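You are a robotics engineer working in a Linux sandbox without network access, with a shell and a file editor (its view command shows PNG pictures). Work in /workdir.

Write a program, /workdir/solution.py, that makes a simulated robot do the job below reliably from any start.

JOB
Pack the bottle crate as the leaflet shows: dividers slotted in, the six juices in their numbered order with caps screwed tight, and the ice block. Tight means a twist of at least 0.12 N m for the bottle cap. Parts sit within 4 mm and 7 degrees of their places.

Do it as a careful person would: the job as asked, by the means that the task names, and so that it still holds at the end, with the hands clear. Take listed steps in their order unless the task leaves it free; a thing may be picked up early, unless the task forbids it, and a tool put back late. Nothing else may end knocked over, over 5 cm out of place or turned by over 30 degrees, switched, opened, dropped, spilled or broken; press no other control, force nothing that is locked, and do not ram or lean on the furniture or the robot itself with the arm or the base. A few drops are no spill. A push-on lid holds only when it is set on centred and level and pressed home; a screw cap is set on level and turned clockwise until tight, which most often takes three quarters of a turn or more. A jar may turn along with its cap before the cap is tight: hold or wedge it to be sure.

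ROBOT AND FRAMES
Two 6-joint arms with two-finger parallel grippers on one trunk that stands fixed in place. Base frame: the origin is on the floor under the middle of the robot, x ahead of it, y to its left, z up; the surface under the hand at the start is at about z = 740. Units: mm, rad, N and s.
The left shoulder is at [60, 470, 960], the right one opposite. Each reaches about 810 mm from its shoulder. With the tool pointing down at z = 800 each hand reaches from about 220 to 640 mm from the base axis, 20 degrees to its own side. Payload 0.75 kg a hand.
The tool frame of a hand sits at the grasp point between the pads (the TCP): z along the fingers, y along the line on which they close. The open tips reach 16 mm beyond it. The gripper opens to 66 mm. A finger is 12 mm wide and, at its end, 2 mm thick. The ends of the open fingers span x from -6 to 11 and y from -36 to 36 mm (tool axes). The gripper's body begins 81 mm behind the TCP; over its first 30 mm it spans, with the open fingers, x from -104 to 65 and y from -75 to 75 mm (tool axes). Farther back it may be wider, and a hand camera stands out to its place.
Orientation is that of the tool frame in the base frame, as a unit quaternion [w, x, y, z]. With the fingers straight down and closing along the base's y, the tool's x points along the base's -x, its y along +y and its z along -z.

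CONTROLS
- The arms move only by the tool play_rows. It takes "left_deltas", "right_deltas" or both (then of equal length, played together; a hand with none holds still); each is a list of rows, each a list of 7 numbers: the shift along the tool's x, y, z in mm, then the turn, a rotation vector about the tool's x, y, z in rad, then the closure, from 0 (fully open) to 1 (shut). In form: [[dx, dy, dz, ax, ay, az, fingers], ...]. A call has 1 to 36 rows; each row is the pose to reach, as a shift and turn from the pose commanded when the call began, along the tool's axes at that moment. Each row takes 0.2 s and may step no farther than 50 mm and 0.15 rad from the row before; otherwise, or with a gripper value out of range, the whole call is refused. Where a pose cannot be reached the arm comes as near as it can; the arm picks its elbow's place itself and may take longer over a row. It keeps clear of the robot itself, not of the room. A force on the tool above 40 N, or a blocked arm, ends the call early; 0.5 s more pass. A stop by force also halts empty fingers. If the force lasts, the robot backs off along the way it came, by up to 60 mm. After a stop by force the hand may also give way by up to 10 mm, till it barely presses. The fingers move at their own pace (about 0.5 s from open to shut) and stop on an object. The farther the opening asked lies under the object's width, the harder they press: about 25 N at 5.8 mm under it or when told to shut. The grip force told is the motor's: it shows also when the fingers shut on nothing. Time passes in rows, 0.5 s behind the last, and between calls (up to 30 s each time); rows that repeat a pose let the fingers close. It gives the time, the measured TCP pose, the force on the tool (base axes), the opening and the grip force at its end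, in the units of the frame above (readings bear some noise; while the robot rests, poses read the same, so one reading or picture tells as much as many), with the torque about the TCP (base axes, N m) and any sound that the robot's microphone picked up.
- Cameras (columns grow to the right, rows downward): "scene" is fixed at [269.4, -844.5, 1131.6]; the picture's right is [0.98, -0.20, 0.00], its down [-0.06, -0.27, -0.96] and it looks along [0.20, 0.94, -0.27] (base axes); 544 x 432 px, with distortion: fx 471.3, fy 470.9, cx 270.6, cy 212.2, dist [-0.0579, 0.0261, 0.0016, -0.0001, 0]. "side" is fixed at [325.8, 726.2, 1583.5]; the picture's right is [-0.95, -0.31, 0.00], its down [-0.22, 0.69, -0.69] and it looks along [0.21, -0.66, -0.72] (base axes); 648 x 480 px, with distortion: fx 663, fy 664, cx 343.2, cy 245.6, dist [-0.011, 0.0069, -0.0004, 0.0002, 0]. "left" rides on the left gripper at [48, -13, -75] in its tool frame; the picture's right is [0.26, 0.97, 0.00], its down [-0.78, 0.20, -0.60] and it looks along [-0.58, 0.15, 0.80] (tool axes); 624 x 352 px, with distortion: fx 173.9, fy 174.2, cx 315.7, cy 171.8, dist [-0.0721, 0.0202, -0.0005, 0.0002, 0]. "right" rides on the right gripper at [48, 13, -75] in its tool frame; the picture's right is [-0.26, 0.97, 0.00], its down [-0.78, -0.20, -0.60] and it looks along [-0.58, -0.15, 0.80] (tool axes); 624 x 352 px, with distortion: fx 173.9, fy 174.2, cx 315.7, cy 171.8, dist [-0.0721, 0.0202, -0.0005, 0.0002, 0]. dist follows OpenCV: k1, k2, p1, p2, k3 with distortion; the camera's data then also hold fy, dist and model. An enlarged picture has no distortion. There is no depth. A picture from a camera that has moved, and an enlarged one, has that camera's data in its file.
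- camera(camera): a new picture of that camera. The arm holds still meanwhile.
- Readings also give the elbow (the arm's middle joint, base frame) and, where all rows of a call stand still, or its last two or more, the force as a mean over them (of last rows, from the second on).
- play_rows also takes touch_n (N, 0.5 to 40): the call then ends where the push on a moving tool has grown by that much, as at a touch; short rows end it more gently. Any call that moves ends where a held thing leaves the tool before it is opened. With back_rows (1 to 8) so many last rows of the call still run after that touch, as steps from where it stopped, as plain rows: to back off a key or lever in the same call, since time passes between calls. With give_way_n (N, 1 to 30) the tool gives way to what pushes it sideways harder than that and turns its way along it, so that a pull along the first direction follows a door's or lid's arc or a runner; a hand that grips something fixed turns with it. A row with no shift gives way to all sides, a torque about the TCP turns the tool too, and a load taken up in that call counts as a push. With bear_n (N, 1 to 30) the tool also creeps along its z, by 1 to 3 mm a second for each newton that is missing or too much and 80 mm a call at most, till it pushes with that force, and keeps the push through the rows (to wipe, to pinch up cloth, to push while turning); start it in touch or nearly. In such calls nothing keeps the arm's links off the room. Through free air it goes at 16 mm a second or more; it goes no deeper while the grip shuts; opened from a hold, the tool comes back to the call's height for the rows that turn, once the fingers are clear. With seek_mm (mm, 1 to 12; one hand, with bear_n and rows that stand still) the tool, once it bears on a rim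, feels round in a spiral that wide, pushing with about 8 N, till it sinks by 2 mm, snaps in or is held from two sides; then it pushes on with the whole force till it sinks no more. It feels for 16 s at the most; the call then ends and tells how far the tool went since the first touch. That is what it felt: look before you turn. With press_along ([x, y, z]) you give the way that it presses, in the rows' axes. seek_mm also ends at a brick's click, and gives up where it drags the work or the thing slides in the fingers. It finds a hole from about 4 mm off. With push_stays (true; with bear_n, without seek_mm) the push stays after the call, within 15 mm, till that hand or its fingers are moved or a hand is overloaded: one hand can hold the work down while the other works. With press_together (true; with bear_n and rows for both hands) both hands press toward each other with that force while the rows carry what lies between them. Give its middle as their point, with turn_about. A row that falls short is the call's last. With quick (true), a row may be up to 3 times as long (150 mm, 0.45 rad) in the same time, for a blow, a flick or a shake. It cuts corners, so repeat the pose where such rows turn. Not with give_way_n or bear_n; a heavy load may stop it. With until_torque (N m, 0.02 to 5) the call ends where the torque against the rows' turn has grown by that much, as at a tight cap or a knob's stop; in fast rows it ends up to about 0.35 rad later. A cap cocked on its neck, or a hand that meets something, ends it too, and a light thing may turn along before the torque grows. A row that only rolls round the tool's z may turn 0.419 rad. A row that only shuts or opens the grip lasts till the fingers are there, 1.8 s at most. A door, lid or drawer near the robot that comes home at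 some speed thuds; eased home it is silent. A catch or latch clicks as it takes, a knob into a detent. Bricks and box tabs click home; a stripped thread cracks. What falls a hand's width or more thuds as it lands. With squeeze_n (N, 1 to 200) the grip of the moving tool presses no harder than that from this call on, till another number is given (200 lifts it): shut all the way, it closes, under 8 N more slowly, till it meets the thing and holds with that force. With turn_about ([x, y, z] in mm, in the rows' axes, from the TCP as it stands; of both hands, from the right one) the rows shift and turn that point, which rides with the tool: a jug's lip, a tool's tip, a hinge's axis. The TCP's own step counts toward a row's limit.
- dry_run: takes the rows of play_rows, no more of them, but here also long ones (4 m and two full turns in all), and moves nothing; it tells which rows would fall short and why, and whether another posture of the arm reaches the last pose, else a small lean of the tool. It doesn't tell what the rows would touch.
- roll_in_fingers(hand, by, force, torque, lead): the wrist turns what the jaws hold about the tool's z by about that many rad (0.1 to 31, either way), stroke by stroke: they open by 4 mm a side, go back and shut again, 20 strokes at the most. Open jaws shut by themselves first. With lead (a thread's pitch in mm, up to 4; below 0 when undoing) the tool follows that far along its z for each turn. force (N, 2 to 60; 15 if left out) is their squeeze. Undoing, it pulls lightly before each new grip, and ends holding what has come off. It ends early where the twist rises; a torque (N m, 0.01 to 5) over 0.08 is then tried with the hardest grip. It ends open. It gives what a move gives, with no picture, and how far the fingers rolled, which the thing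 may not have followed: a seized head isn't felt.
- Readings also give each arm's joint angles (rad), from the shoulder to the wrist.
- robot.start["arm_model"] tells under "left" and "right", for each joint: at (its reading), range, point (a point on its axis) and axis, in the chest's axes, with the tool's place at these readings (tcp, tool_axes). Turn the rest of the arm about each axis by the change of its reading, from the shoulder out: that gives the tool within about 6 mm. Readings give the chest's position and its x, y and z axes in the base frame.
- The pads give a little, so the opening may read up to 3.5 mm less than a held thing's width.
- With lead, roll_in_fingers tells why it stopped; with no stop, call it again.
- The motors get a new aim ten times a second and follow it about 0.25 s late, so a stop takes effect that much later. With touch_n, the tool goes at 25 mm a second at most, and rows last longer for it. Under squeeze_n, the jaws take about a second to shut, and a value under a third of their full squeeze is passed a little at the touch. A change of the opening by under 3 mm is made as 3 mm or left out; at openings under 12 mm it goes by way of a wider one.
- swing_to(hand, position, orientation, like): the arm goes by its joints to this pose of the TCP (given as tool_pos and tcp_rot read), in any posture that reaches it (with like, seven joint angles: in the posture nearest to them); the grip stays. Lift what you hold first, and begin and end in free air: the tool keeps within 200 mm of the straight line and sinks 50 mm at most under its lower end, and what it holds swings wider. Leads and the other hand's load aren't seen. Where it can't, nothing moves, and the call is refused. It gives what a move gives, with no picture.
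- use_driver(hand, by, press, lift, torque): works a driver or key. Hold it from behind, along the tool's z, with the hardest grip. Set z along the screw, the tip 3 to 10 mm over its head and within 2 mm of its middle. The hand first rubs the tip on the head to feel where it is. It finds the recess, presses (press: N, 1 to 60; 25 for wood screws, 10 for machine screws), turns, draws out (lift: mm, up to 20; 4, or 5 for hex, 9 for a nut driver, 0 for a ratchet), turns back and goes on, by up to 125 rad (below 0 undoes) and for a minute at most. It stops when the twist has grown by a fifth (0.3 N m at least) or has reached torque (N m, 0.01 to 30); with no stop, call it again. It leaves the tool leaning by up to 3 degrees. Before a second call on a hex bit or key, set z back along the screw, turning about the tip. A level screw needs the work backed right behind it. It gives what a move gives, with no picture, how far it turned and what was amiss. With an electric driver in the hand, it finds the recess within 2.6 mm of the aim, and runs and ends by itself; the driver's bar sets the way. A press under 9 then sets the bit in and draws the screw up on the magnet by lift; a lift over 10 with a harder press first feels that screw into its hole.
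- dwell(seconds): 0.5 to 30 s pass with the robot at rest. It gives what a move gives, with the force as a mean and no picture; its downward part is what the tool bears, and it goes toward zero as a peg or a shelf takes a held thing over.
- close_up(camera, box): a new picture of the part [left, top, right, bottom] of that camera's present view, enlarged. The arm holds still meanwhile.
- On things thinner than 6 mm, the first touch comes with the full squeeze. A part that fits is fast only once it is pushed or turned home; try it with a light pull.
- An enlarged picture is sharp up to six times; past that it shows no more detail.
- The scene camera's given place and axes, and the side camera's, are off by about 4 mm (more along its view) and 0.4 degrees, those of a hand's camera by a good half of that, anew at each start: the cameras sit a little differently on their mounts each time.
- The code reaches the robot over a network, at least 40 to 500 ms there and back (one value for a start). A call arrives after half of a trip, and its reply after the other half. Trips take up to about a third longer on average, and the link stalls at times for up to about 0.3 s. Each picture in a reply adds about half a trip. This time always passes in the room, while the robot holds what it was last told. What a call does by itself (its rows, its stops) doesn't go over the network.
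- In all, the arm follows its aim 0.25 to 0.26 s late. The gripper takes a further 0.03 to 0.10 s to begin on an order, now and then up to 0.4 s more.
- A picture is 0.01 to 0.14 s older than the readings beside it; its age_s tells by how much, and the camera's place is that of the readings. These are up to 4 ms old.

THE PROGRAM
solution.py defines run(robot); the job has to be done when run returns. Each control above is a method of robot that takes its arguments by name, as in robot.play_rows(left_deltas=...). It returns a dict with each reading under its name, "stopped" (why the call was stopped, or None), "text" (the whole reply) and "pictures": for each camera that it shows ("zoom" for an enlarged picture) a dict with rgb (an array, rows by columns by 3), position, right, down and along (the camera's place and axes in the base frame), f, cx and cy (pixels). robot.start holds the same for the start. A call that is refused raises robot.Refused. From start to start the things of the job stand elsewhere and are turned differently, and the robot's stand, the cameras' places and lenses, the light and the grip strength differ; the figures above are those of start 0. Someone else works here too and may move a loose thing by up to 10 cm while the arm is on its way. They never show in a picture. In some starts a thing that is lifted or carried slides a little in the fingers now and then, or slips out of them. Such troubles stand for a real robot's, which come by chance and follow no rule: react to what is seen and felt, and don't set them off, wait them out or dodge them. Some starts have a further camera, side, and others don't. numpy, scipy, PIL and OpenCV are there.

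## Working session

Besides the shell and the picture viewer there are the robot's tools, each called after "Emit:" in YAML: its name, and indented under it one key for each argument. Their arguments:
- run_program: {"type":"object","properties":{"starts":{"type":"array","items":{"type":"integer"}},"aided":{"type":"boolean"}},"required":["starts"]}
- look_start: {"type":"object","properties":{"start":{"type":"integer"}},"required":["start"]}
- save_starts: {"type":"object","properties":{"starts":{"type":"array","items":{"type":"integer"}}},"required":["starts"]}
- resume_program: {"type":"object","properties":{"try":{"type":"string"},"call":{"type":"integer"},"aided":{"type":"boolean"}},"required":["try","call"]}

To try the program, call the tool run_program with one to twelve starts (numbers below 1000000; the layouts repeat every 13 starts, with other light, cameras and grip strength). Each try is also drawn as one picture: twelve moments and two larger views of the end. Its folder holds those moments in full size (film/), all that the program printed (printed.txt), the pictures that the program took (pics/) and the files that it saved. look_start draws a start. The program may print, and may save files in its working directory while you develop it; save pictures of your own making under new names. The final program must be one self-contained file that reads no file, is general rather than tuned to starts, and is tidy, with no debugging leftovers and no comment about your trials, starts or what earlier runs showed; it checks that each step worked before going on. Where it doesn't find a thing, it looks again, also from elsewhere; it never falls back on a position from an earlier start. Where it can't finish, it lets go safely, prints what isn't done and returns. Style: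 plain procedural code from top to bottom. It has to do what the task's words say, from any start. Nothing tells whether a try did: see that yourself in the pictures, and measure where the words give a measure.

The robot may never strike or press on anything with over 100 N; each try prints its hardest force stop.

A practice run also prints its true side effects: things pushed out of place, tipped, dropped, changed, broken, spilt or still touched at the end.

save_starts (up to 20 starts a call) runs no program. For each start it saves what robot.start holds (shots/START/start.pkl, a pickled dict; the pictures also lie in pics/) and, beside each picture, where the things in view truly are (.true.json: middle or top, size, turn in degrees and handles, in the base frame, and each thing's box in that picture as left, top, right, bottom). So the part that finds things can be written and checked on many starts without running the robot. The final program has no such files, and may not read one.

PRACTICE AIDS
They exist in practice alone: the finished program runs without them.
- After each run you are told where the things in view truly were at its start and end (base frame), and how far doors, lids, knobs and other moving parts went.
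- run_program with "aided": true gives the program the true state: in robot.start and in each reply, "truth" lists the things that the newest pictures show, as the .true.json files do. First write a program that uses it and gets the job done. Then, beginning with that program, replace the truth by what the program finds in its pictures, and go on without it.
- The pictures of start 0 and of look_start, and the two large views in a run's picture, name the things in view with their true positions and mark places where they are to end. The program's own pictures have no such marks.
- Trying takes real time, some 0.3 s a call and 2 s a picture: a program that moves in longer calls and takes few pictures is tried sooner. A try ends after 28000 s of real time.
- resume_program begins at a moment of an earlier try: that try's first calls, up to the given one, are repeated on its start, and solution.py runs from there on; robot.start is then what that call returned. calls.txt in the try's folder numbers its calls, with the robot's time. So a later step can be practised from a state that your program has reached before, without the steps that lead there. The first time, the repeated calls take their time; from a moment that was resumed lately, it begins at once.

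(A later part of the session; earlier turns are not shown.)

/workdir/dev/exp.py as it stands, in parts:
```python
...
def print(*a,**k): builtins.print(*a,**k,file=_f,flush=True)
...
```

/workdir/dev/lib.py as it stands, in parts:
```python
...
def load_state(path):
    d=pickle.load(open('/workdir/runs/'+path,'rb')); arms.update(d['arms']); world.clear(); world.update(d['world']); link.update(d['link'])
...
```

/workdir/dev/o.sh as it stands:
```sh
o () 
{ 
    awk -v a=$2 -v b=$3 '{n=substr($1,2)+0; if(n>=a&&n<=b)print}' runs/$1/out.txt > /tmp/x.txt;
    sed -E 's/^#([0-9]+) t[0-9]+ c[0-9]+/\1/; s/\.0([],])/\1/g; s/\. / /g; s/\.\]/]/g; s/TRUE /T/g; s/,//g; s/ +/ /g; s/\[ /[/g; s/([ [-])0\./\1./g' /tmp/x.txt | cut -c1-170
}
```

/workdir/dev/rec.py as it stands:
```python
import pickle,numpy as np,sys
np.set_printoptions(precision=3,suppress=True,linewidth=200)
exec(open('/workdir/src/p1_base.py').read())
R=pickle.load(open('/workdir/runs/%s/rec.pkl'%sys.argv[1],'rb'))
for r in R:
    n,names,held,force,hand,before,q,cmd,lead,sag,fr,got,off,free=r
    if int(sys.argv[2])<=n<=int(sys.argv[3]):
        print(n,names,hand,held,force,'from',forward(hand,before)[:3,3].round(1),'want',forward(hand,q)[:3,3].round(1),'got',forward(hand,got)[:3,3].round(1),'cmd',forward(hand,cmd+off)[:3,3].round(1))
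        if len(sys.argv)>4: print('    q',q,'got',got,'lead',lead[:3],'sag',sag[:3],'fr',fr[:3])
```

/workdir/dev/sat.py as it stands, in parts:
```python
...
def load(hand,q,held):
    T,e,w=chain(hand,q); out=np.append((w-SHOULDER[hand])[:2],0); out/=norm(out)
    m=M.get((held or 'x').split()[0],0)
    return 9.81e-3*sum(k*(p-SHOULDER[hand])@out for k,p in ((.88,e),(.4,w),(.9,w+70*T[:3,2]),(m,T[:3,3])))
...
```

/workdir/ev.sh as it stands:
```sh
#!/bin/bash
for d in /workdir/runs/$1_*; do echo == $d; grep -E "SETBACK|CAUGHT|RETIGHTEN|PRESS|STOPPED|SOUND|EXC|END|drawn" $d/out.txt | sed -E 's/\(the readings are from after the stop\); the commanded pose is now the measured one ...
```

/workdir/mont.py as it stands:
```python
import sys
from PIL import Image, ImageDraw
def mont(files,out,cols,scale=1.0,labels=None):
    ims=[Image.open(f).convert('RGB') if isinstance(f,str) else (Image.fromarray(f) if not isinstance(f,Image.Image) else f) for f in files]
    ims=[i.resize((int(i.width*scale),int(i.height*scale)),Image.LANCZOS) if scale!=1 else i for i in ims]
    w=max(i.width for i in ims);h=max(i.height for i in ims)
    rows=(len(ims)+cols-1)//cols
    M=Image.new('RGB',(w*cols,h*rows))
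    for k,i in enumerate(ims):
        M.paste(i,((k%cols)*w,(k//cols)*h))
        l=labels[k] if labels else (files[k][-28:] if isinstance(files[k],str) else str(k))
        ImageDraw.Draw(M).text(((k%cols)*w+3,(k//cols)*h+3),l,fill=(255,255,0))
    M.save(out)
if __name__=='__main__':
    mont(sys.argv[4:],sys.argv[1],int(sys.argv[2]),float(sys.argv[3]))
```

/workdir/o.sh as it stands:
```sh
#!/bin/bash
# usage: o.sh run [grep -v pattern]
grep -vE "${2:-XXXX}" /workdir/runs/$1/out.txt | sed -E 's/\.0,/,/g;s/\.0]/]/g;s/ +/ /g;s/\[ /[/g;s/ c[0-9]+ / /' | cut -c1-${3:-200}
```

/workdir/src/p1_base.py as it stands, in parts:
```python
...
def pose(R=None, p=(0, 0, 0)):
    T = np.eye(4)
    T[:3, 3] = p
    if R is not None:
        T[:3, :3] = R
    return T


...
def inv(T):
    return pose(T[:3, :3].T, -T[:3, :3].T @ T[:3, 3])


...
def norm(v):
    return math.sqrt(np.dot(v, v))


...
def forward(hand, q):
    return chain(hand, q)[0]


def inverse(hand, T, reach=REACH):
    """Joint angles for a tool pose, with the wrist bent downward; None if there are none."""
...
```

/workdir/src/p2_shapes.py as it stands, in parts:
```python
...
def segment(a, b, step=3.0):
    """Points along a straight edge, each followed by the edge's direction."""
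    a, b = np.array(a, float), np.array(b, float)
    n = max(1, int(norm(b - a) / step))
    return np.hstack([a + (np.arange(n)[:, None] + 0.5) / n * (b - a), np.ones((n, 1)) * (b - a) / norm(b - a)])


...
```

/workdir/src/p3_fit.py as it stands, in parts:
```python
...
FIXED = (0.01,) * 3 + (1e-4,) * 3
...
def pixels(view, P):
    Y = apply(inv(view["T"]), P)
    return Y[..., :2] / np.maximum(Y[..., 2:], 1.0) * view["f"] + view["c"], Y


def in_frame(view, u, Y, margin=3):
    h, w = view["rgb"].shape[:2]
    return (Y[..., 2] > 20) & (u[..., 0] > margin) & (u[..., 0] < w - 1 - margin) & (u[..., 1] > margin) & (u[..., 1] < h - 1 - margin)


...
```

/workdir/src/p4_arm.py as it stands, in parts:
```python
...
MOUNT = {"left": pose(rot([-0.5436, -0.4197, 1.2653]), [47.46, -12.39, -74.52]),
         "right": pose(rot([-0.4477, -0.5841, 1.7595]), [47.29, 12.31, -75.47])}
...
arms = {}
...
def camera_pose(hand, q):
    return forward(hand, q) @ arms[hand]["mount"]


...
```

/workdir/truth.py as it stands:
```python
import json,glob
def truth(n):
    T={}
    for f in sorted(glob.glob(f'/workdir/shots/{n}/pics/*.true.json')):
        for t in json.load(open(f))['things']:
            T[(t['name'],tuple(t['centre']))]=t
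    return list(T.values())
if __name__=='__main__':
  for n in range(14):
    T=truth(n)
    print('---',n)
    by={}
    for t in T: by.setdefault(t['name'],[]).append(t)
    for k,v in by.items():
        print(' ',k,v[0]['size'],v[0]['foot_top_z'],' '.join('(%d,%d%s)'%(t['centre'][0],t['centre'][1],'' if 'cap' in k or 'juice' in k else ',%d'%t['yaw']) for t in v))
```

```bash
cd /workdir; for s in 24 29 30 31 33 34 35 36; do echo "== $s"; grep -E "BIAS|entered|SWUNG|CAUGHT|SETBACK|seated|PRESS|STOPPED|SOUND" runs/042_start$s/out.txt | sed -E 's/ t[0-9]+ c[0-9]+//; s/TRUE.*//; s/ +/ /g' | cut -c1-130; grep -c "held .* 1 in hand" runs/042_start$s/out.txt; done
```

```text
== 24
#95 entered -0.19 [-0.2 0.6 -0.2] [-81.7 0.1 -0.2] [81.3 1. -0.3]
#104 seated long 2 [-1.5 0.6 0.2] [-0.1 -0. -0. ] 0.81 232 [0.4 0.1 0.2] 
#134 entered -1.20 [-0.8 0.3 -1.4] [-54.3 0.3 -1.2] [52.7 0.4 -1.6]
#143 seated short b 2 [-2. -0.4 0.3] [0. 0.4 0.2] 0.88 205 [0.3 0.2 0.3] 
#170 entered -0.06 [-0.3 -0.1 -0.3] [-53.8 -0.1 -0.1] [53.2 -0. -0.5]
#179 seated short a 2 [-1.1 -0.4 0.2] [-0.1 0. -0.2] 0.98 161 [0.3 0.1 0.3] 
0
== 29
#52 STOPPED play_rows stopped in row 1 (left hand): the held thing left the tool; the commanded pose is now the measured one
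#91 SETBACK Trouble('the fingers met something at the crate') ['bring_crate_near1957', 'clear_and_slide1942', 'slide_thing1894', '
#152 entered 1.78 [-1.4 0.6 0.1] [-82.8 0.4 1.8] [80.1 0.7 -1.6]
#161 seated long 2 [0.5 0.3 1.4] [-0. 0.7 0.3] 0.91 270 [1.9 0.1 0.6] 
#191 entered -0.66 [-0.2 0.5 -0.8] [-53.7 0.7 -0.9] [53.3 0.2 -0.7]
#200 seated short b 2 [-0.9 -0.2 0.2] [ 0. 0.2 -0. ] 0.91 147 [0.4 0.2 0.2] 
#228 entered 11.74 [ 0.5 -1.8 5.7] [-52.7 -1.4 -0.3] [53.7 -2.2 11.7]
#228 CAUGHT
#244 entered -1.40 [-1.6 -0.1 -1.5] [-55.1 -0.2 -1.4] [51.9 0. -1.6]
#253 seated short a 2 [ 2.2 -0.7 0.5] [0.3 0.2 0.1] 0.93 181 [0.3 0.2 0.2] 
1
== 30
#60 SETBACK Trouble('the fingers met something at the crate') ['bring_crate_near1957', 'clear_and_slide1942', 'slide_thing1894', '
#92 BIAS (0, -1.5, -2.2)
#128 entered 9.96 [-1.6 -0.2 8.6] [-83. -0.4 10. ] [79.9 -0.1 7.2]
#129 SWUNG
#132 entered 11.62 [-2.7 -0.3 5.1] [-83.9 -0.4 11.6] [78.6 -0.1 -1.5]
#132 CAUGHT
#143 entered -1.48 [ 0.7 1.3 -1.5] [-80.8 1. -1.5] [82.2 1.5 -1.5]
#152 seated long 2 [ 0.7 -0. 0.3] [ 0.1 -0. -0.3] 0.89 273 [0.2 0.1 0.2] 
#152 BIAS (0, -3, 0)
#181 entered 9.77 [-1. -3.3 8.2] [-54.5 -3.4 6.7] [52.5 -3.2 9.7]
#182 SWUNG
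#185 entered 2.03 [-0.2 -5. 1.8] [-53.7 -4. 1.6] [53.3 -6. 2. ]
#185 CAUGHT
#210 entered -1.33 [-0.8 0.6 -1.7] [-54.3 0.7 -1.3] [52.7 0.5 -2.1]
#220 seated short b 2 [ 0.6 -0.7 -0.2] [-0.3 0.1 0.1] 0.95 178 [1.7 0.1 0.5] 
#220 BIAS (0, 0, 2.2)
#238 entered 10.00 [ 2.5 -2.2 8.8] [-51. -2.4 7.5] [56. -2.1 10. ]
#239 SWUNG
#242 entered 11.57 [ 0.5 -2.8 8.4] [-52.9 -2.7 5.2] [53.9 -2.9 11.5]
#242 CAUGHT
#253 entered -1.63 [-0.9 0.3 -1.7] [-54.4 0.1 -1.8] [52.6 0.5 -1.6]
#262 seated short a 2 [ 1.3 -0.7 0.3] [ 0. -0.1 -0. ] 0.95 175 [1.3 0.1 0.2] 
0
== 31
#97 BIAS (0, -3, 0)
#130 entered 1.13 [-0.6 2.1 0.8] [-82.1 1.9 1.1] [80.9 2.3 0.4]
#139 seated long 2 [0.4 0.8 1.5] [ 0.2 0.7 -0.1] 0.93 279 [1.9 0.1 0.8] 
#139 BIAS (0, 0, 2.2)
#157 entered 11.83 [-3. -2.5 6. ] [-56.2 -2.4 11.8] [50.2 -2.5 0.1]
#157 CAUGHT
#166 entered -0.42 [ 0.8 -0. -0.7] [-52.7 -0.2 -1. ] [54.3 0.1 -0.4]
#175 seated short b 2 [-1.8 -0.2 0.1] [-0.2 0. -0.1] 0.95 151 [0.4 0.2 0.2] 
#175 BIAS (0, 3, 0)
#197 entered -0.95 [ 0.6 -1.8 -1.1] [-52.9 -2.1 -1. ] [54.1 -1.5 -1.2]
#206 seated short a 2 [-0.9 0.4 0.2] [-0.1 -0. -0. ] 0.90 210 [0.3 0.1 0.2] 
1
== 33
#127 BIAS (0, 3, 0)
#157 entered -0.61 [ 0.3 -2.2 -0.8] [-81.2 -2.5 -0.9] [81.8 -1.9 -0.6]
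#166 seated long 2 [0.4 0.7 0.4] [ 0.3 0. -0.2] 0.88 266 [0.2 0.1 0.2] 
#166 BIAS (0, -1.5, -2.2)
#198 entered 7.87 [-1.3 -2.2 7.2] [-54.8 -2.2 6.5] [52.2 -2.1 7.9]
#199 SWUNG
#203 entered 10.21 [-1.2 -5.3 6.3] [-54.5 -1.4 10.2] [52. -9.1 2.3]
#204 SWUNG
#207 entered 0.92 [-1.3 -2.4 -0.2] [-54.8 -1.6 0.9] [52.1 -3.2 -1.3]
#209 CAUGHT
#230 entered -1.23 [-1.2 0. -1.5] [-54.7 -0.1 -1.2] [52.3 0.1 -1.8]
#239 seated short b 2 [ 1. -0.5 0.3] [-0.3 -0.2 -0. ] 0.96 185 [0.7 0.1 0.2] 
#239 BIAS (0, -3, 0)
#258 entered 10.23 [-2.4 -2.5 7.9] [-55.9 -2.6 10.2] [51. -2.4 5.7]
#259 SWUNG
#262 entered 12.66 [ 0.3 -3.3 8.2] [-53. -3. 12.6] [53.6 -3.5 3.8]
#262 CAUGHT
#286 entered 17.32 [-7.5 -0.6 8.8] [-60.4 -0.9 17.3] [45.3 -0.3 0.4]
#286 CAUGHT
#302 entered -1.20 [-0.3 0.7 -1.4] [-53.8 1.1 -1.2] [53.2 0.4 -1.7]
#311 seated short a 2 [-2. 4.7 0.7] [ 4.6 -0.3 -0.4] 0.97 185 [1.9 0.1 0.2] 
1
== 34
#48 STOPPED play_rows stopped in row 1 (left hand): the held thing left the tool; the commanded pose is now the measured one
#85 BIAS (0, -1.5, -2.2)
#90 SETBACK Trouble('the fingers met something at the long') ['pack2580', 'pack2355', 'take_for_crate2349', 'pick1692', 'approach1
#112 BIAS (0, -1.5, -2.2)
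#142 entered 11.97 [ 2.6 -0.4 2. ] [-78.3 -0.6 -8. ] [83.5 -0.2 12. ]
#142 CAUGHT
#153 entered 0.70 [-0.6 0.6 0.1] [-82.1 0.5 0.7] [80.9 0.6 -0.4]
#162 seated long 2 [ 0.5 -0.4 0.2] [-0. 0.1 0. ] 0.88 267 [0.3 0.1 0.2] 
#162 BIAS (0, -3, 0)
#192 entered 0.67 [0.3 3.9 0.3] [-53.2 3.8 -0. ] [53.8 3.9 0.6]
#201 seated short b 2 [-1.9 0.6 0.5] [ 0. -0.2 -0.1] 0.95 184 [1. 0.1 0.3] 
#201 BIAS (0, 0, 2.2)
#225 entered 14.81 [-7. 1.4 7.6] [-60. 1.6 14.8] [46. 1.1 0.4]
#225 CAUGHT
#246 entered 14.34 [-5.2 0.9 7.4] [-58.2 1.3 14.3] [47.9 0.5 0.5]
#246 CAUGHT
#271 entered 13.73 [-6.7 0.5 5. ] [-59.4 1. 13.7] [46.1 0.1 -3.8]
#271 CAUGHT
#287 entered 11.75 [-2.8 1. 5.5] [-55.9 1.2 11.7] [50.3 0.8 -0.8]
#287 CAUGHT
#303 entered 0.33 [-0.5 -1.3 -0.6] [-54. -1.3 0.3] [53. -1.4 -1.5]
#313 seated short a 2 [2. 0.5 0.2] [-0.1 0. 0.1] 0.96 148 [0.5 0.2 0.2] 
1
== 35
#113 BIAS (0, -3, 0)
#159 entered 9.78 [0.4 2.1 9.3] [-81.1 2.4 8.8] [81.8 1.9 9.8]
#160 SWUNG
#163 entered 17.95 [-4.1 5.2 8.5] [-84.7 -2.7 17.9] [76.4 13.1 -0.9]
#163 CAUGHT
#174 entered -0.43 [ 0.2 0.3 -0.7] [-81.3 0. -0.4] [81.7 0.6 -1. ]
#183 seated long 2 [1.9 0.6 2. ] [ 0. 0.1 -0.1] 0.78 255 [0.3 0.1 0.2] 
#183 BIAS (0, 0, 2.2)
#203 entered -2.61 [ 0.1 0.6 -3.4] [-53.3 1.5 -4.2] [53.6 -0.3 -2.6]
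#212 seated short b 2 [ 0.1 -0.2 0.3] [-0.3 -0.3 0.7] 0.97 140 [2. 0.2 0.2] 
#212 BIAS (0, 3, 0)
#231 entered 0.63 [-0.2 -1.4 0.5] [-53.7 -1.5 0.5] [53.3 -1.3 0.6]
#240 seated short a 2 [ 1.6 -0.1 0.4] [ 0.1 -0.2 -0.2] 0.97 184 [0.5 0.1 0.2] 
0
== 36
#132 BIAS (0, 0, 2.2)
#154 entered 8.65 [-0.7 2.3 8.4] [-82.2 3. 8.6] [80.8 1.7 8.2]
#155 SWUNG
#158 entered 8.75 [-0.3 3.7 8.3] [-81.8 4.2 8.7] [81.2 3.1 7.9]
#159 SWUNG
#162 entered 9.19 [-0.5 4.4 8.4] [-82. 5.4 9.2] [80.9 3.5 7.7]
#162 CAUGHT
#183 entered -0.34 [-0.1 0.9 -0.9] [-81.6 0.9 -1.5] [81.4 0.9 -0.3]
#192 seated long 2 [0.8 0.6 0.2] [ 0. 0.1 -0.1] 0.90 238 [2. 0.1 0.2] 
#192 BIAS (0, 3, 0)
#216 entered -0.17 [-0.8 -1.3 -0.5] [-54.3 -1.4 -0.2] [52.7 -1.1 -0.9]
#225 seated short b 2 [-0.5 0.6 0.2] [-0.2 -0. 0.1] 0.92 191 [0.8 0.1 0.3] 
#225 BIAS (0, -1.5, -2.2)
#244 entered 10.02 [-2.5 -1.3 8.6] [-56. -1.5 10. ] [51. -1. 7.2]
#245 SWUNG
#248 entered 11.44 [-3.7 0.1 6.7] [-56.9 1. 11.4] [49.6 -0.9 2. ]
#249 SWUNG
#252 entered 11.22 [-1. 1.5 5.4] [-54.2 2.8 11.2] [52.2 0.3 -0.4]
#252 CAUGHT
#264 entered -0.77 [ 0.2 0.6 -1.1] [-53.3 0.2 -0.8] [53.7 0.9 -1.4]
#273 seated short a 2 [-0.5 0. 0.2] [-0.1 0.1 -0.1] 0.88 214 [0.3 0.1 0.2] 
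2
```

```bash
cd /workdir; . dev/o.sh; o 042_start29 44 92 | cut -c1-200; python3 dev/rec.py 042_start29 86 92; sed -n 46,54p runs/042_start29/calls.txt; echo; o 042_start30 44 61 | cut -c1-200; python3 dev/rec.py 042_start30 55 61; echo;  o 042_start34 85 91 | cut -c1-200; python3 dev/rec.py 042_start34 86 91; o 042_start34 42 52 | cut -c1-200
```

```text
45 refind bottle 5 left <394.2 68.4 736.5 y75.6 t1.4> .68 230 moved [.5 2.3 -3.5] T[400 64 804] y75.0 t0 err [-4.9 3.1 -3.5] .6
49 at grip bottle 5 [-.2 .6 -1.5] [-0 .2 0 ]
52 STOPPED play_rows stopped in row 1 (left hand): the held thing left the tool; the commanded pose is now the measured one
53 shut bottle 5 26.60 27.80
57 held bottle 5 [.66] 1 in hand [-1.5 .4 -3.8] [.4 .5 -1.3] T[273 138 829] y75.0 t1 err [-5.1 3.2 1.8] 2.0
59 set down bottle 5 <270.2 140.6 741.5 y75.2 t0.2>
61 plan cap 3 right lean .00 cost .04 drop .00 <470.0 -220.0 740.0 y0.0 t0.0> [] draw [0 0 0]
63 refind cap 3 right <423.3 -52.4 738.9 y4.3 t0.6> .97 108 moved [-.1 .7 -1.1] T[431 -54 748] y-41.0 t0 err [-7.8 1.6 -1.1] 45.3
66 at grip cap 3 [-.5 -.4 -.6] [-0 0 .1]
67 shut cap 3 31.70 29.50
71 set down cap 3 <471.4 -218.5 740.6 y0.1 t0.4>
73 plan cap 4 right lean .00 cost .24 drop .00 <250.0 -140.0 740.0 y90.2 t0.0> [] draw [0 0 0]
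77 refind cap 4 right <312.4 22.5 739.5 y1.3 t0.6> .92 108 moved [-.8 -.5 -.5] T[320 21 748] y106.0 t0 err [-7.7 1.4 -.5] 75.3
79 at grip cap 4 [0 .3 .2] [-0 -.1 -.3]
80 shut cap 4 31.70 30.10
84 set down cap 4 <250.3 -140.0 739.4 y90.5 t0.2>
86 slide crate crate right <360.0 -40.0 740.0 y-73.9 t0.0> lean .00 .00
91 SETBACK Trouble('the fingers met something at the crate') ['bring_crate_near1957' 'clear_and_slide1942' 'slide_thing1894' 'approach1675']
91 CHECKPOINT setback
86 ['slide', 'let_go', 'set_down'] right None [-1.3, -0.4, -3.4] from [ 248.5 -139.6  755.5] want [ 248.7 -139.9  800.5] got [ 248.3 -140.   800.6] cmd [ 253.9 -131.1  815.4]
88 ['travel', 'approach', 'slide_thing'] right None [-7.5, -8.1, -0.8] from [ 248.5 -139.4  801.5] want [475.5 -57.9 867. ] got [475.6 -58.8 866.2] cmd [479.3 -55.9 877.2]
90 ['slide', 'approach', 'slide_thing'] right None [3.4, 3.5, 1.6] from [475.6 -58.8 866.2] want [474.9 -59.4 840.2] got [473.1 -61.  832.5] cmd [476.9 -57.9 843.7]
91 ['slide', 'approach', 'slide_thing'] right None [0.1, 0.0, 0.9] from [473.1 -61.  832.5] want [474.9 -59.4 801.2] got [473.9 -60.3 795.7] cmd [477.7 -57.7 805.5]
46 113.0 s play_rows
47 114.5 s play_rows
48 115.5 s play_rows
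49 116.3 s play_rows
50 117.2 s play_rows
51 118.6 s play_rows
52 120.6 s play_rows
53 121.4 s play_rows
54 123.1 s play_rows

44 refind cap 6 right <384.8 -70.8 740.7 y-1.7 t0.6> .93 107 moved [-.6 -0 .7] T[387 -73 748] y13.0 t0 err [-2.3 2.1 .7] -14.7
48 at grip cap 6 [-.1 -.5 .6] [.2 -.1 -.1]
49 shut cap 6 31.70 27.90
53 set down cap 6 <250.7 -198.9 741.2 y90.0 t0.3>
55 slide crate crate left <320.0 -20.0 740.0 y-113.0 t0.0> lean 12.00 12.00
60 SETBACK Trouble('the fingers met something at the crate') ['bring_crate_near1957' 'clear_and_slide1942' 'slide_thing1894' 'approach1675']
60 CHECKPOINT setback
55 ['slide', 'let_go', 'set_down'] right None [0.3, -0.2, -3.9] from [ 248.4 -198.5  756.9] want [ 248.3 -198.8  801.9] got [ 247.6 -199.7  801.3] cmd [ 253.  -193.2  811.9]
56 ['travel', 'make_room', 'slide_thing'] right None [0.1, 0.4, -2.1] from [ 247.6 -199.7  801.3] want [ 290. -400. 1040.] got [ 291.2 -400.8 1039. ] cmd [ 291.8 -400.  1047.3]
57 ['travel', 'approach', 'slide_thing'] left None [-7.3, 7.5, -0.5] from [ 291.9  401.1 1045.2] want [509.3  61.9 865.6] got [509.6  62.8 865. ] cmd [511.8  59.2 874.4]
59 ['slide', 'approach', 'slide_thing'] left None [-6.1, 7.0, 0.4] from [509.6  62.8 865. ] want [514.7  62.1 840.6] got [513.   62.3 837.3] cmd [518.6  60.5 847.2]
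60 ['slide', 'approach', 'slide_thing'] left None [-1.5, 2.3, 1.1] from [513.   62.3 837.3] want [522.8  63.1 802.5] got [525.7  60.8 806.2] cmd [528.5  59.7 812.6]

85 BIAS (0 -1.5 -2.2)
85 plan long right lean .00 cost .22 drop .00 <305.2 -21.6 747.0 y-93.9 t0.2> [] draw [0 0 0]
88 refind long right <602.1 -312.0 745.0 y-72.2 t0.2> .97 115 moved [-1.2 -3.5 -1 ] T[602 -311 775] y-73.0 t0 err [0 -1 -1] .8
90 SETBACK Trouble('the fingers met something at the long') ['pack2580' 'pack2355' 'take_for_crate2349' 'pick1692' 'approach1675']
90 CHECKPOINT setback
87 ['travel', 'approach', 'pick'] right None [-8.9, -3.2, -1.4] from [ 351.2 -235.5  803.7] want [ 602.3 -305.8  868.7] got [ 600.2 -305.1  865.2] cmd [ 607.1 -305.9  878.5]
89 ['slide', 'approach', 'pick'] right None [1.0, 0.1, 2.6] from [ 600.2 -305.1  865.2] want [ 601.2 -309.2  842. ] got [ 599.6 -307.5  837.5] cmd [ 602.7 -309.1  845.2]
90 ['slide', 'approach', 'pick'] right None [1.2, 0.3, 1.5] from [ 599.6 -307.5  837.5] want [ 601.2 -309.2  803. ] got [ 599.4 -309.8  798.3] cmd [ 603.5 -310.1  806.8]
43 sightings [('l' .97 1.2) ('l' 1 1.0) ('l' 1 .8) ('l' .98 1.1) ('l' 1 1.1) ('r' .99 1.5) ('r' .97 1.1) ('r' .96 .7) ('r' .95 .8) ('r' .99 1.3)] [array([13.1 1.5 -.4 -52
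43 found [('crate' [516 -1] 0) ('bottle 1' [476 201] np.float64(0.38)) ('bottle 2' [340 184] np.float64(0.4)) ('bottle 3' [347 84] np.float64(0.36)) ('bottle 4' [607 192]
43 CHECKPOINT survey
43 plan bottle 3 left lean .00 cost .02 drop .00 <270.0 140.0 740.0 y82.6 t0.0> [] draw [0 0 0]
45 refind bottle 3 left <347.0 84.7 738.6 y80.8 t0.6> .70 230 moved [.4 .3 -1.4] T[347 81 804] y-97.0 t0 err [.2 3.1 -1.4] -2.2
47 at grip bottle 3 [-.6 .1 .7] [-0 -.1 .3]
48 STOPPED play_rows stopped in row 1 (left hand): the held thing left the tool; the commanded pose is now the measured one
51 shut bottle 3 28.90 22.60
```

```bash
cd /workdir; . dev/o.sh; o 042_start34 201 305 | grep -v lowered | cut -c1-150; python3 dev/rec.py 042_start34 222 246 | cut -c1-190
```

```text
201 seated short b 2 [-1.9 .6 .5] [0 -.2 -.1] .95 184 [1 .1 .3] T[304 -1 775] y-4.0 t0 err [-4.3 4.2 1.7] .5
201 CHECKPOINT short b
201 BIAS (0 0 2.2)
201 plan short a right lean .00 cost .50 drop .00 <298.1 -53.3 747.0 y-3.5 t0.2> [] draw [0 0 0]
203 refind short a right <531.1 -329.0 745.4 y-72.3 t0.2> .91 84 moved [-1.7 1.7 -.6] T[532 -333 775] y-73.0 t0 err [-1 4 -.6] .7
207 at grip short a [.5 2.1 -2.6] [-.6 -.1 0 ]
208 shut short a 3.10 22.70
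212 refind crate left <300.7 -42.9 741.2 y-93.7 t0.2> .66 579 moved [2.2 -1.2 1.2] T[300 -46 773] y-94.0 t0 err [.8 3.1 1.2] .3
212 held short a [.85] 2 in hand [-2.9 -.8 -1.3] [-.6 -.7 .1] T[297 -54 843] y-4.0 t1 err [.1 4 1 ] .6
212 line up [0 4.3 .5] [.6 -.1 -2.2]
217 refind crate left <300.6 -42.9 741.3 y-93.7 t0.2> .67 582 moved [2 -1.5 1.3] T[300 -46 773] y-94.0 t0 err [.7 3.1 1.3] .3
217 held short a [.9] 2 in hand [.1 -0 -.5] [-0 -.4 -0 ] T[297 -57 844] y-2.0 t0 err [.5 3.5 1 ] .7
217 line up [1.7 1.9 .4] [.5 -.8 -.1]
222 refind crate left <300.9 -42.8 741.1 y-93.6 t0.1> .66 583 moved [2 -1.3 1.1] T[300 -46 773] y-94.0 t0 err [.9 3.2 1.1] .4
222 held short a [.85] 2 in hand [-1 -0 .9] [0 .8 0 ] T[297 -58 844] y-2.0 t1 err [1.5 4.2 -.3] .8
222 line up [.6 .1 -.4] [.3 .7 0 ]
225 refind crate left <300.8 -42.9 741.1 y-93.6 t0.1> .67 581 moved [2.2 -1.4 1.1] T[300 -46 773] y-94.0 t0 err [.8 3.1 1.1] .4
225 held short a [.87] 2 in hand [2.5 .2 -1.1] [.1 7.9 0 ] T[297 -57 828] y-2.0 t8 err [-2.9 4.6 1.4] .5
225 entered 14.81 [-7 1.4 7.6] [-60 1.6 14.8] [46 1.1 .4]
225 CAUGHT
228 refind crate left <300.6 -42.9 741.2 y-93.7 t0.2> .66 581 moved [1.9 -1.4 1.2] T[300 -46 773] y-94.0 t0 err [.7 3.1 1.2] .3
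228 held short a [.89] 2 in hand [-3.9 .1 -0 ] [-.1 .4 -0 ] T[298 -53 850] y-2.0 t8 err [.4 3.4 .4] .6
228 line up [-3.4 4.3 6.1] [.7 8.2 2 ]
233 refind crate left <300.8 -42.9 741.2 y-93.6 t0.2> .65 579 moved [2.4 -1.6 1.2] T[300 -46 773] y-94.0 t0 err [.9 3.1 1.2] .4
233 held short a [.88] 2 in hand [1.4 -.2 .5] [-0 -.7 0 ] T[296 -55 843] y-4.0 t1 err [-.9 3.6 .3] .9
233 line up [-2.1 1.7 -1.1] [.3 -.2 .3]
238 refind crate left <301.0 -42.9 741.2 y-93.7 t0.1> .65 579 moved [2.9 -1.3 1.2] T[300 -46 773] y-94.0 t0 err [1 3.1 1.2] .3
238 held short a [.86] 2 in hand [-.4 0 .3] [-0 .2 0 ] T[297 -59 841] y-4.0 t1 err [-.5 4.3 .8] .8
238 line up [-.5 -1.1 -1.5] [-.2 .4 .2]
243 refind crate left <300.6 -42.9 741.2 y-93.7 t0.2> .66 579 moved [2.3 -1.4 1.2] T[300 -46 773] y-94.0 t0 err [.7 3.1 1.2] .3
243 held short a [.87] 2 in hand [-.3 -.1 -0 ] [0 -.4 -0 ] T[296 -57 843] y-4.0 t1 err [.1 3.4 .7] .7
243 line up [-.4 .6 .2] [.1 -.3 -.1]
246 refind crate left <300.9 -42.9 741.1 y-93.7 t0.1> .67 579 moved [2.4 -1.5 1.1] T[300 -46 773] y-94.0 t0 err [.9 3.1 1.1] .3
246 held short a [.86] 2 in hand [.1 .2 -1 ] [0 7.5 0 ] T[298 -57 828] y-4.0 t8 err [-1.7 4.4 1 ] .1
246 entered 14.34 [-5.2 .9 7.4] [-58.2 1.3 14.3] [47.9 .5 .5]
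246 CAUGHT
249 refind crate left <300.7 -42.9 741.3 y-93.7 t0.2> .65 578 moved [2.4 -1.3 1.3] T[300 -46 773] y-94.0 t0 err [.8 3.1 1.3] .3
249 held short a [.94] 2 in hand [-2 .1 .6] [0 1.3 -0 ] T[296 -53 850] y-4.0 t9 err [.2 4 .6] .1
249 line up [-5.6 5.1 6.4] [.8 9 -1.8]
254 refind crate left <300.8 -42.9 741.2 y-93.6 t0.2> .64 581 moved [2.7 -1.7 1.2] T[300 -46 773] y-94.0 t0 err [.9 3.1 1.2] .4
254 held short a [.91] 2 in hand [.1 -.2 .7] [-.1 -.8 0 ] T[300 -55 847] y-3.0 t1 err [-0 4.1 .2] 1.0
254 line up [3.5 2.4 2.8] [.5 -1.5 .1]
259 refind crate left <300.5 -42.9 741.1 y-93.6 t0.2> .63 581 moved [2.4 -1.6 1.1] T[300 -46 773] y-94.0 t0 err [.6 3.1 1.1] .4
259 held short a [.9] 2 in hand [-.6 -0 .1] [0 0 -0] T[297 -58 844] y-3.0 t1 err [1.4 4.4 .2] .7
259 line up [1.6 -0 .3] [.2 -.3 -.2]
264 refind crate left <300.5 -42.9 741.2 y-93.7 t0.1> .64 580 moved [2.3 -1.3 1.2] T[300 -46 773] y-94.0 t0 err [.6 3.1 1.2] .3
264 held short a [.89] 2 in hand [.4 0 .1] [-0 .5 0 ] T[295 -58 842] y-2.0 t1 err [.6 4.3 .2] -.0
264 line up [-2 -.1 -2 ] [-.1 .5 .2]
271 held short a [.84] 2 in hand [-.1 .2 -1 ] [0 9.2 -0 ] T[297 -57 827] y-3.0 t10 err [-2 4.2 .6] .3
271 entered 13.73 [-6.7 .5 5 ] [-59.4 1 13.7] [46.1 .1 -3.8]
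271 CAUGHT
274 held short a [.92] 2 in hand [-.3 .1 -.5] [0 .2 -0 ] T[295 -54 850] y-3.0 t10 err [-1.6 4.3 .9] .3
274 line up [-8.8 3.3 6.9] [.8 10 2 ]
279 held short a [.97] 2 in hand [.1 -.1 .3] [-0 .2 0 ] T[296 -57 841] y-6.0 t1 err [-1.5 4 1.5] .6
279 line up [-3.4 -.2 -1.4] [.2 .8 -.7]
284 held short a [.91] 2 in hand [-0 -0 .2] [-0 .1 -0 ] T[298 -59 841] y-5.0 t0 err [-1.4 4.1 1 ] .3
284 line up [.2 -.2 -.2] [-.1 .1 -.1]
287 held short a [.9] 2 in hand [-.9 -.1 .1] [-0 6.6 0 ] T[300 -57 827] y-6.0 t7 err [-2.1 4.6 .7] .8
287 entered 11.75 [-2.8 1 5.5] [-55.9 1.2 11.7] [50.3 .8 -.8]
287 CAUGHT
290 held short a [.91] 2 in hand [-.6 .2 -0 ] [0 .3 -0 ] T[298 -53 850] y-6.0 t8 err [-1.7 4 .8] .7
290 line up [-4.6 3 6.2] [1 7.6 -1.8]
295 held short a [.92] 2 in hand [.1 -.1 .3] [0 .1 -0 ] T[296 -54 844] y-4.0 t1 err [-1.5 4.4 .5] .2
295 line up [-3.2 1.5 .6] [.3 .7 -.1]
300 held short a [.91] 2 in hand [-.1 0 -.1] [-0 .1 0 ] T[298 -56 844] y-4.0 t0 err [-1.1 3.7 .7] .2
300 line up [-.1 -.4 .5] [-0 0 -.2]
303 held short a [.9] 2 in hand [.4 -.3 .4] [0 .8 -0 ] T[299 -57 821] y-4.0 t1 err [-2.2 4.8 1 ] .3
303 entered .33 [-.5 -1.3 -.6] [-54 -1.3 .3] [53 -1.4 -1.5]
223 ['slide', 'carry', 'pass_rim'] right short a [1.5, -0.4, 4.8] from [326.1 -54.9 873.8] want [324.8 -54.5 853.6] got [327.9 -53.8 855.9] cmd [326.  -52.5 857.8]
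226 ['slide', 'carry', 'enter'] right short a [0.3, 0.2, -2.9] from [327.9 -53.8 855.9] want [327.9 -53.8 873.3] got [328.3 -51.4 875. ] cmd [332.7 -46.2 899.7]
229 ['slide', 'carry', 'line_up'] right short a [3.3, 7.9, -0.5] from [328.3 -51.4 875. ] want [323.4 -55.8 873.1] got [322.1 -54.2 875.1] cmd [325.5 -51.8 892.6]
230 ['slide', 'settle', 'line_up'] right short a [-0.8, -1.8, 0.3] from [322.1 -54.2 875.1] want [323.4 -55.8 873.1] got [323.9 -56.8 871.4] cmd [325.8 -55.1 876.8]
231 ['slide', 'settle', 'line_up'] right short a [-1.8, -1.5, -2.9] from [323.9 -56.8 871.4] want [323.4 -55.8 873.1] got [322.3 -54.  872.8] cmd [325.9 -48.2 889.1]
234 ['slide', 'carry', 'line_up'] right short a [-2.9, -5.3, -0.1] from [322.3 -54.  872.8] want [324.5 -55.7 873.8] got [324.2 -53.  874.7] cmd [328.7 -50.1 884. ]
235 ['slide', 'settle', 'line_up'] right short a [1.2, 2.1, 0.5] from [324.2 -53.  874.7] want [324.5 -55.7 873.8] got [324.3 -54.8 874.5] cmd [327.1 -56.1 884.2]
236 ['slide', 'settle', 'line_up'] right short a [3.5, 5.7, -0.6] from [324.3 -54.8 874.5] want [324.5 -55.7 873.8] got [323.8 -56.6 872.4] cmd [327.8 -54.6 891.4]
239 ['slide', 'carry', 'line_up'] right short a [2.2, 2.6, -2.3] from [323.8 -56.6 872.4] want [324.  -55.8 874.1] got [324.6 -57.4 872.3] cmd [326.9 -53.3 893.1]
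240 ['slide', 'settle', 'line_up'] right short a [-0.6, -0.9, -1.9] from [324.6 -57.4 872.3] want [324.  -55.8 874.1] got [325.2 -53.  877.4] cmd [327.  -47.5 896.5]
241 ['slide', 'settle', 'line_up'] right short a [0.7, 2.9, 0.4] from [325.2 -53.  877.4] want [324.  -55.8 874.1] got [323.  -55.3 874.3] cmd [324.  -53.5 884.4]
244 ['slide', 'carry', 'pass_rim'] right short a [1.8, 0.8, 3.7] from [323.  -55.3 874.3] want [323.7 -55.6 852.9] got [326.6 -55.4 855.8] cmd [325.7 -54.  857.1]
```

```bash
cd /workdir; r=runs/042_start34; ls $r/o*_222_* $r/o*_284_*; python3 mont.py m.png 1 1.5 $r/o*_222_fit* $r/o*_284_fit*
```

```text
runs/042_start34/o037_222_refindcrate.jpg
runs/042_start34/o038_222_fitshorta.jpg
runs/042_start34/o062_284_fitshorta.jpg
```

View /workdir/m.png

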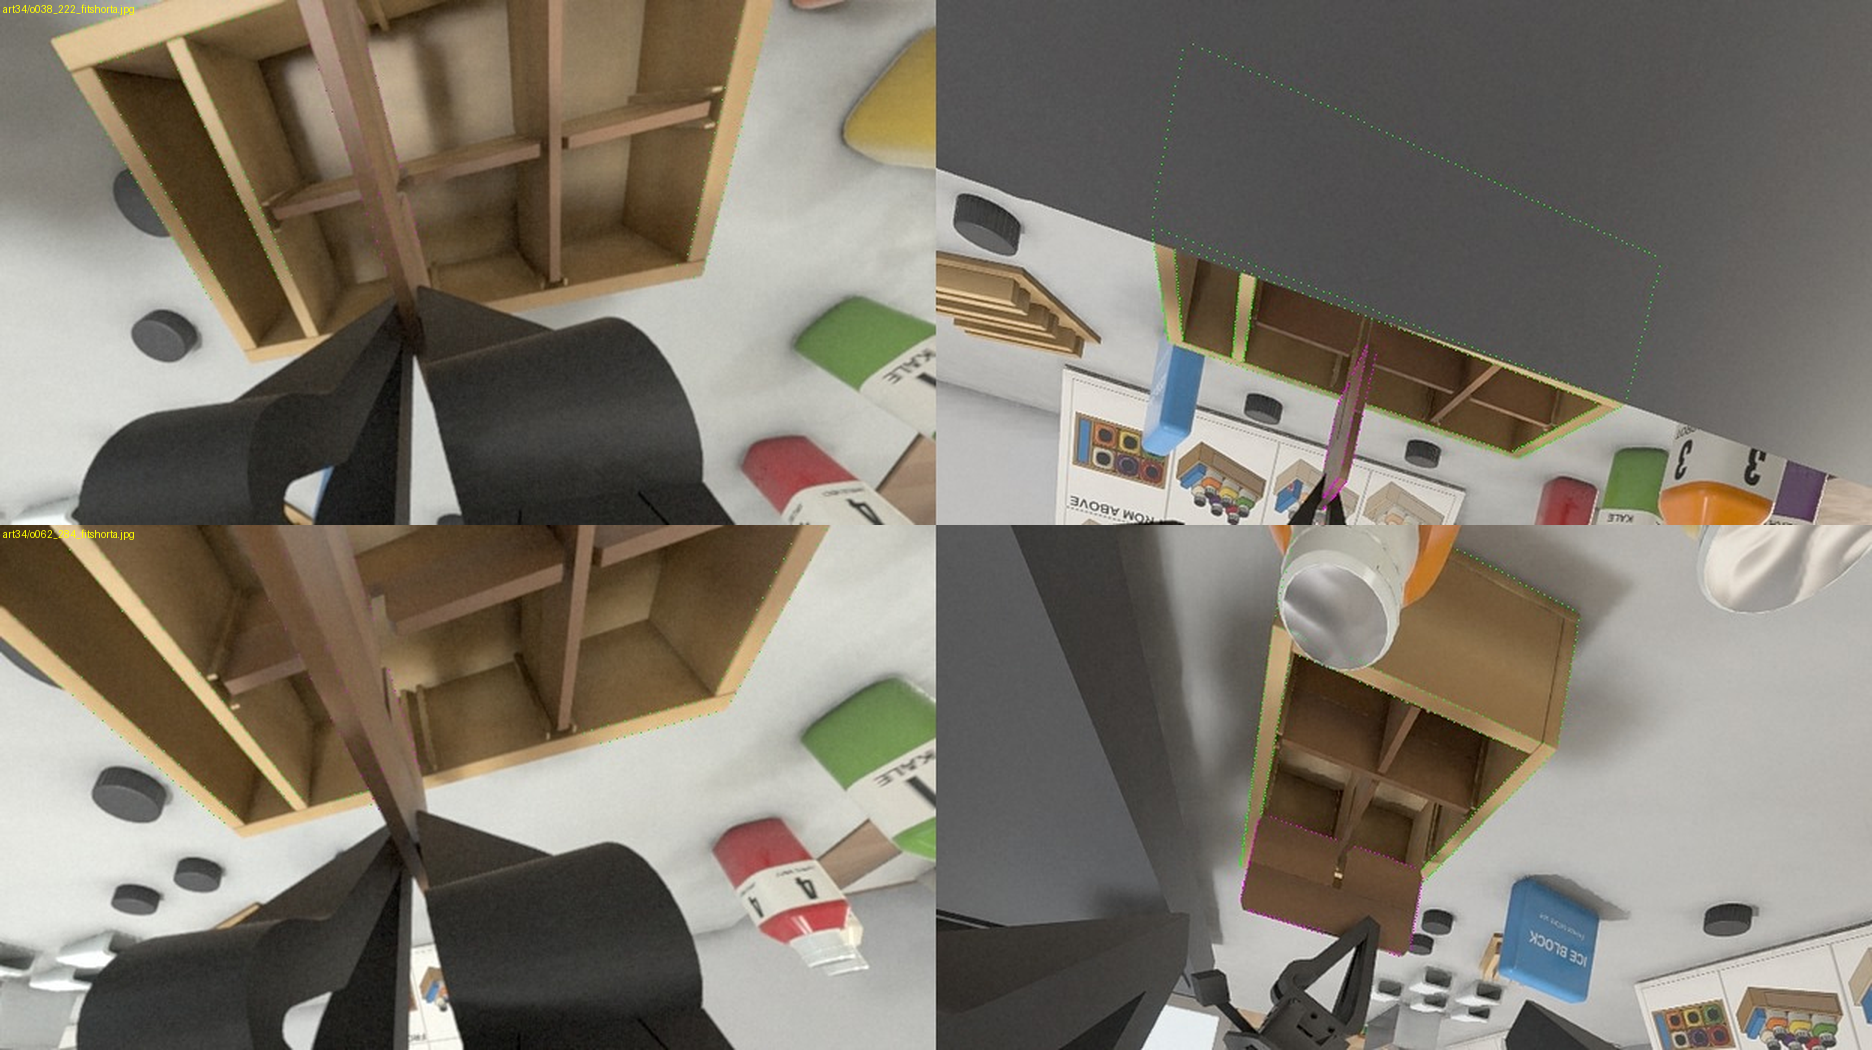

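```bash
cd /workdir; cat > dev/res.py <<'E'
exec(open('/workdir/dev/lib.py').read())
rows=[]
for f in glob.glob('/workdir/runs/04[012]*/rec.pkl'):
    R=pickle.load(open(f,'rb')); last={}
    for r in R:
        n,st,held,F,hand,before,q,cmd,lead,sag,fr,got,off,free=r
        res=got-(cmd+off+sag-lead*fr)
        if hand in last and free and last[hand][3]:
            pl,pres,pn,_,pheld,pgot=last[hand]
            d=norm(forward(hand,q)[:3,3]-forward(hand,before)[:3,3])
            if pheld==held and np.abs(pgot-before).max()<0.004:
              for j in range(6):
                if abs(lead[j])==1 and pl[j]==lead[j] and abs(q[j]-before[j])>0.003 and abs(pres[j])<0.03 and abs(res[j])<0.03: rows.append((j,d,pres[j],res[j],abs(q[j]-before[j]),st[1] in('approach',)))
        last[hand]=(lead,res,n,free,held,got)
A=np.array(rows)
for j in range(5):
  for lo,hi in((0,12),(12,30),(30,50),(50,100),(100,1000)):
    m=(A[:,0]==j)&(A[:,1]>=lo)&(A[:,1]<hi)
    if m.sum()>10:
        x,y=A[m,2],A[m,3]; b=(x@y)/(x@x); print(j,lo,hi,m.sum(),'rms %.1f b %.2f after %.1f'%(1e3*np.sqrt((y*y).mean()),b,1e3*np.sqrt(((y-b*x)**2).mean())))
E
python3 dev/res.py; ls runs/042_start34/pics | grep png | sed -n '60,110p' | tr '\n' ' '
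```

```text
0 0 12 98 rms 4.6 b 0.91 after 2.5
0 12 30 43 rms 5.5 b 0.99 after 3.8
0 30 50 72 rms 2.1 b 0.53 after 1.6
0 100 1000 188 rms 3.7 b 0.40 after 3.6
1 0 12 178 rms 3.8 b 0.45 after 3.0
1 12 30 231 rms 5.8 b 0.66 after 4.3
1 30 50 200 rms 3.6 b 0.30 after 3.4
1 100 1000 250 rms 4.6 b 0.05 after 4.6
2 0 12 303 rms 6.3 b 0.44 after 5.3
2 12 30 101 rms 7.3 b 0.66 after 5.4
2 30 50 157 rms 6.9 b 0.22 after 6.7
2 100 1000 115 rms 7.0 b 0.08 after 7.0
3 0 12 172 rms 4.8 b 0.40 after 4.2
3 12 30 50 rms 6.1 b 0.65 after 4.9
3 30 50 46 rms 5.0 b 0.71 after 3.6
3 100 1000 309 rms 3.6 b 0.12 after 3.5
4 0 12 258 rms 5.4 b 0.36 after 4.9
4 12 30 106 rms 5.7 b 0.67 after 4.0
4 30 50 190 rms 5.4 b 0.30 after 5.2
4 100 1000 237 rms 5.3 b 0.10 after 5.3
206_zoom.png 211_zoom.png 212_zoom.png 216_zoom.png 217_zoom.png 221_zoom.png 222_zoom.png 225_zoom.png 226_zoom.png 234_zoom.png 235_zoom.png 238_zoom.png 246_zoom.png 247_zoom.png 251_zoom.png 253_zoom.png 257_zoom.png 258_zoom.png 260_zoom.png 261_zoom.png 263_zoom.png 264_zoom.png 268_zoom.png 269_zoom.png 274_zoom.png 275_zoom.png 279_zoom.png 280_zoom.png 282_zoom.png 283_zoom.png 285_zoom.png 286_zoom.png 291_zoom.png 292_zoom.png 296_zoom.png 297_zoom.png 301_zoom.png 302_zoom.png 309_zoom.png 310_zoom.png 312_zoom.png 313_zoom.png 317_zoom.png 318_zoom.png 322_zoom.png 323_zoom.png 325_zoom.png 326_zoom.png 329_zoom.png 330_zoom.png 334_zoom.png 
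```

```bash
cd /workdir; cat > dev/pic.py <<'E'
exec(open('/workdir/dev/lib.py').read())
def saved_view(run,n,hand):
    j=json.load(open(f'/workdir/runs/{run}/pics/{n:03d}_zoom.json')); rgb=cv2.imread(f'/workdir/runs/{run}/pics/{n:03d}_zoom.png')[...,::-1]
    u,_,vt=np.linalg.svd(np.array([j["right"],j["down"],j["along"]],float).T)
    read=inverse(hand,pose(u@vt,j["position"])@inv(MOUNT[hand]),np.inf); T=camera_pose(hand,read+arms[hand]["offset"])
    return dict(rgb=np.ascontiguousarray(rgb),f=j["f"],c=np.array([j["cx"],j["cy"]]),T=T,hand=hand,slack=FIXED,hands=[])
if __name__=='__main__':
  load_state('042_start34/state_201.pkl'); out=[]
  for n in (264,330):
    v=saved_view('042_start34',n,'left'); img=v['rgb'].copy(); print(v['T'][:3,3])
    for x,z,c in((185,838,(255,0,0)),(175,830,(0,255,0)),(185,740,(0,0,255))):
        u,Y=pixels(v,segment((x,-500,z),(x,500,z),5)[:,:3])
        for a,b in u[in_frame(v,u,Y)].astype(int): img[b,a]=c
    out.append(img)
  cv2.imwrite('/workdir/m.png',cv2.resize(np.vstack(out)[...,::-1],None,fx=1.7,fy=1.7))
E
python3 dev/pic.py
```

```text
[-80.7  -77.74 944.92]
[271.38 249.96 977.88]
```

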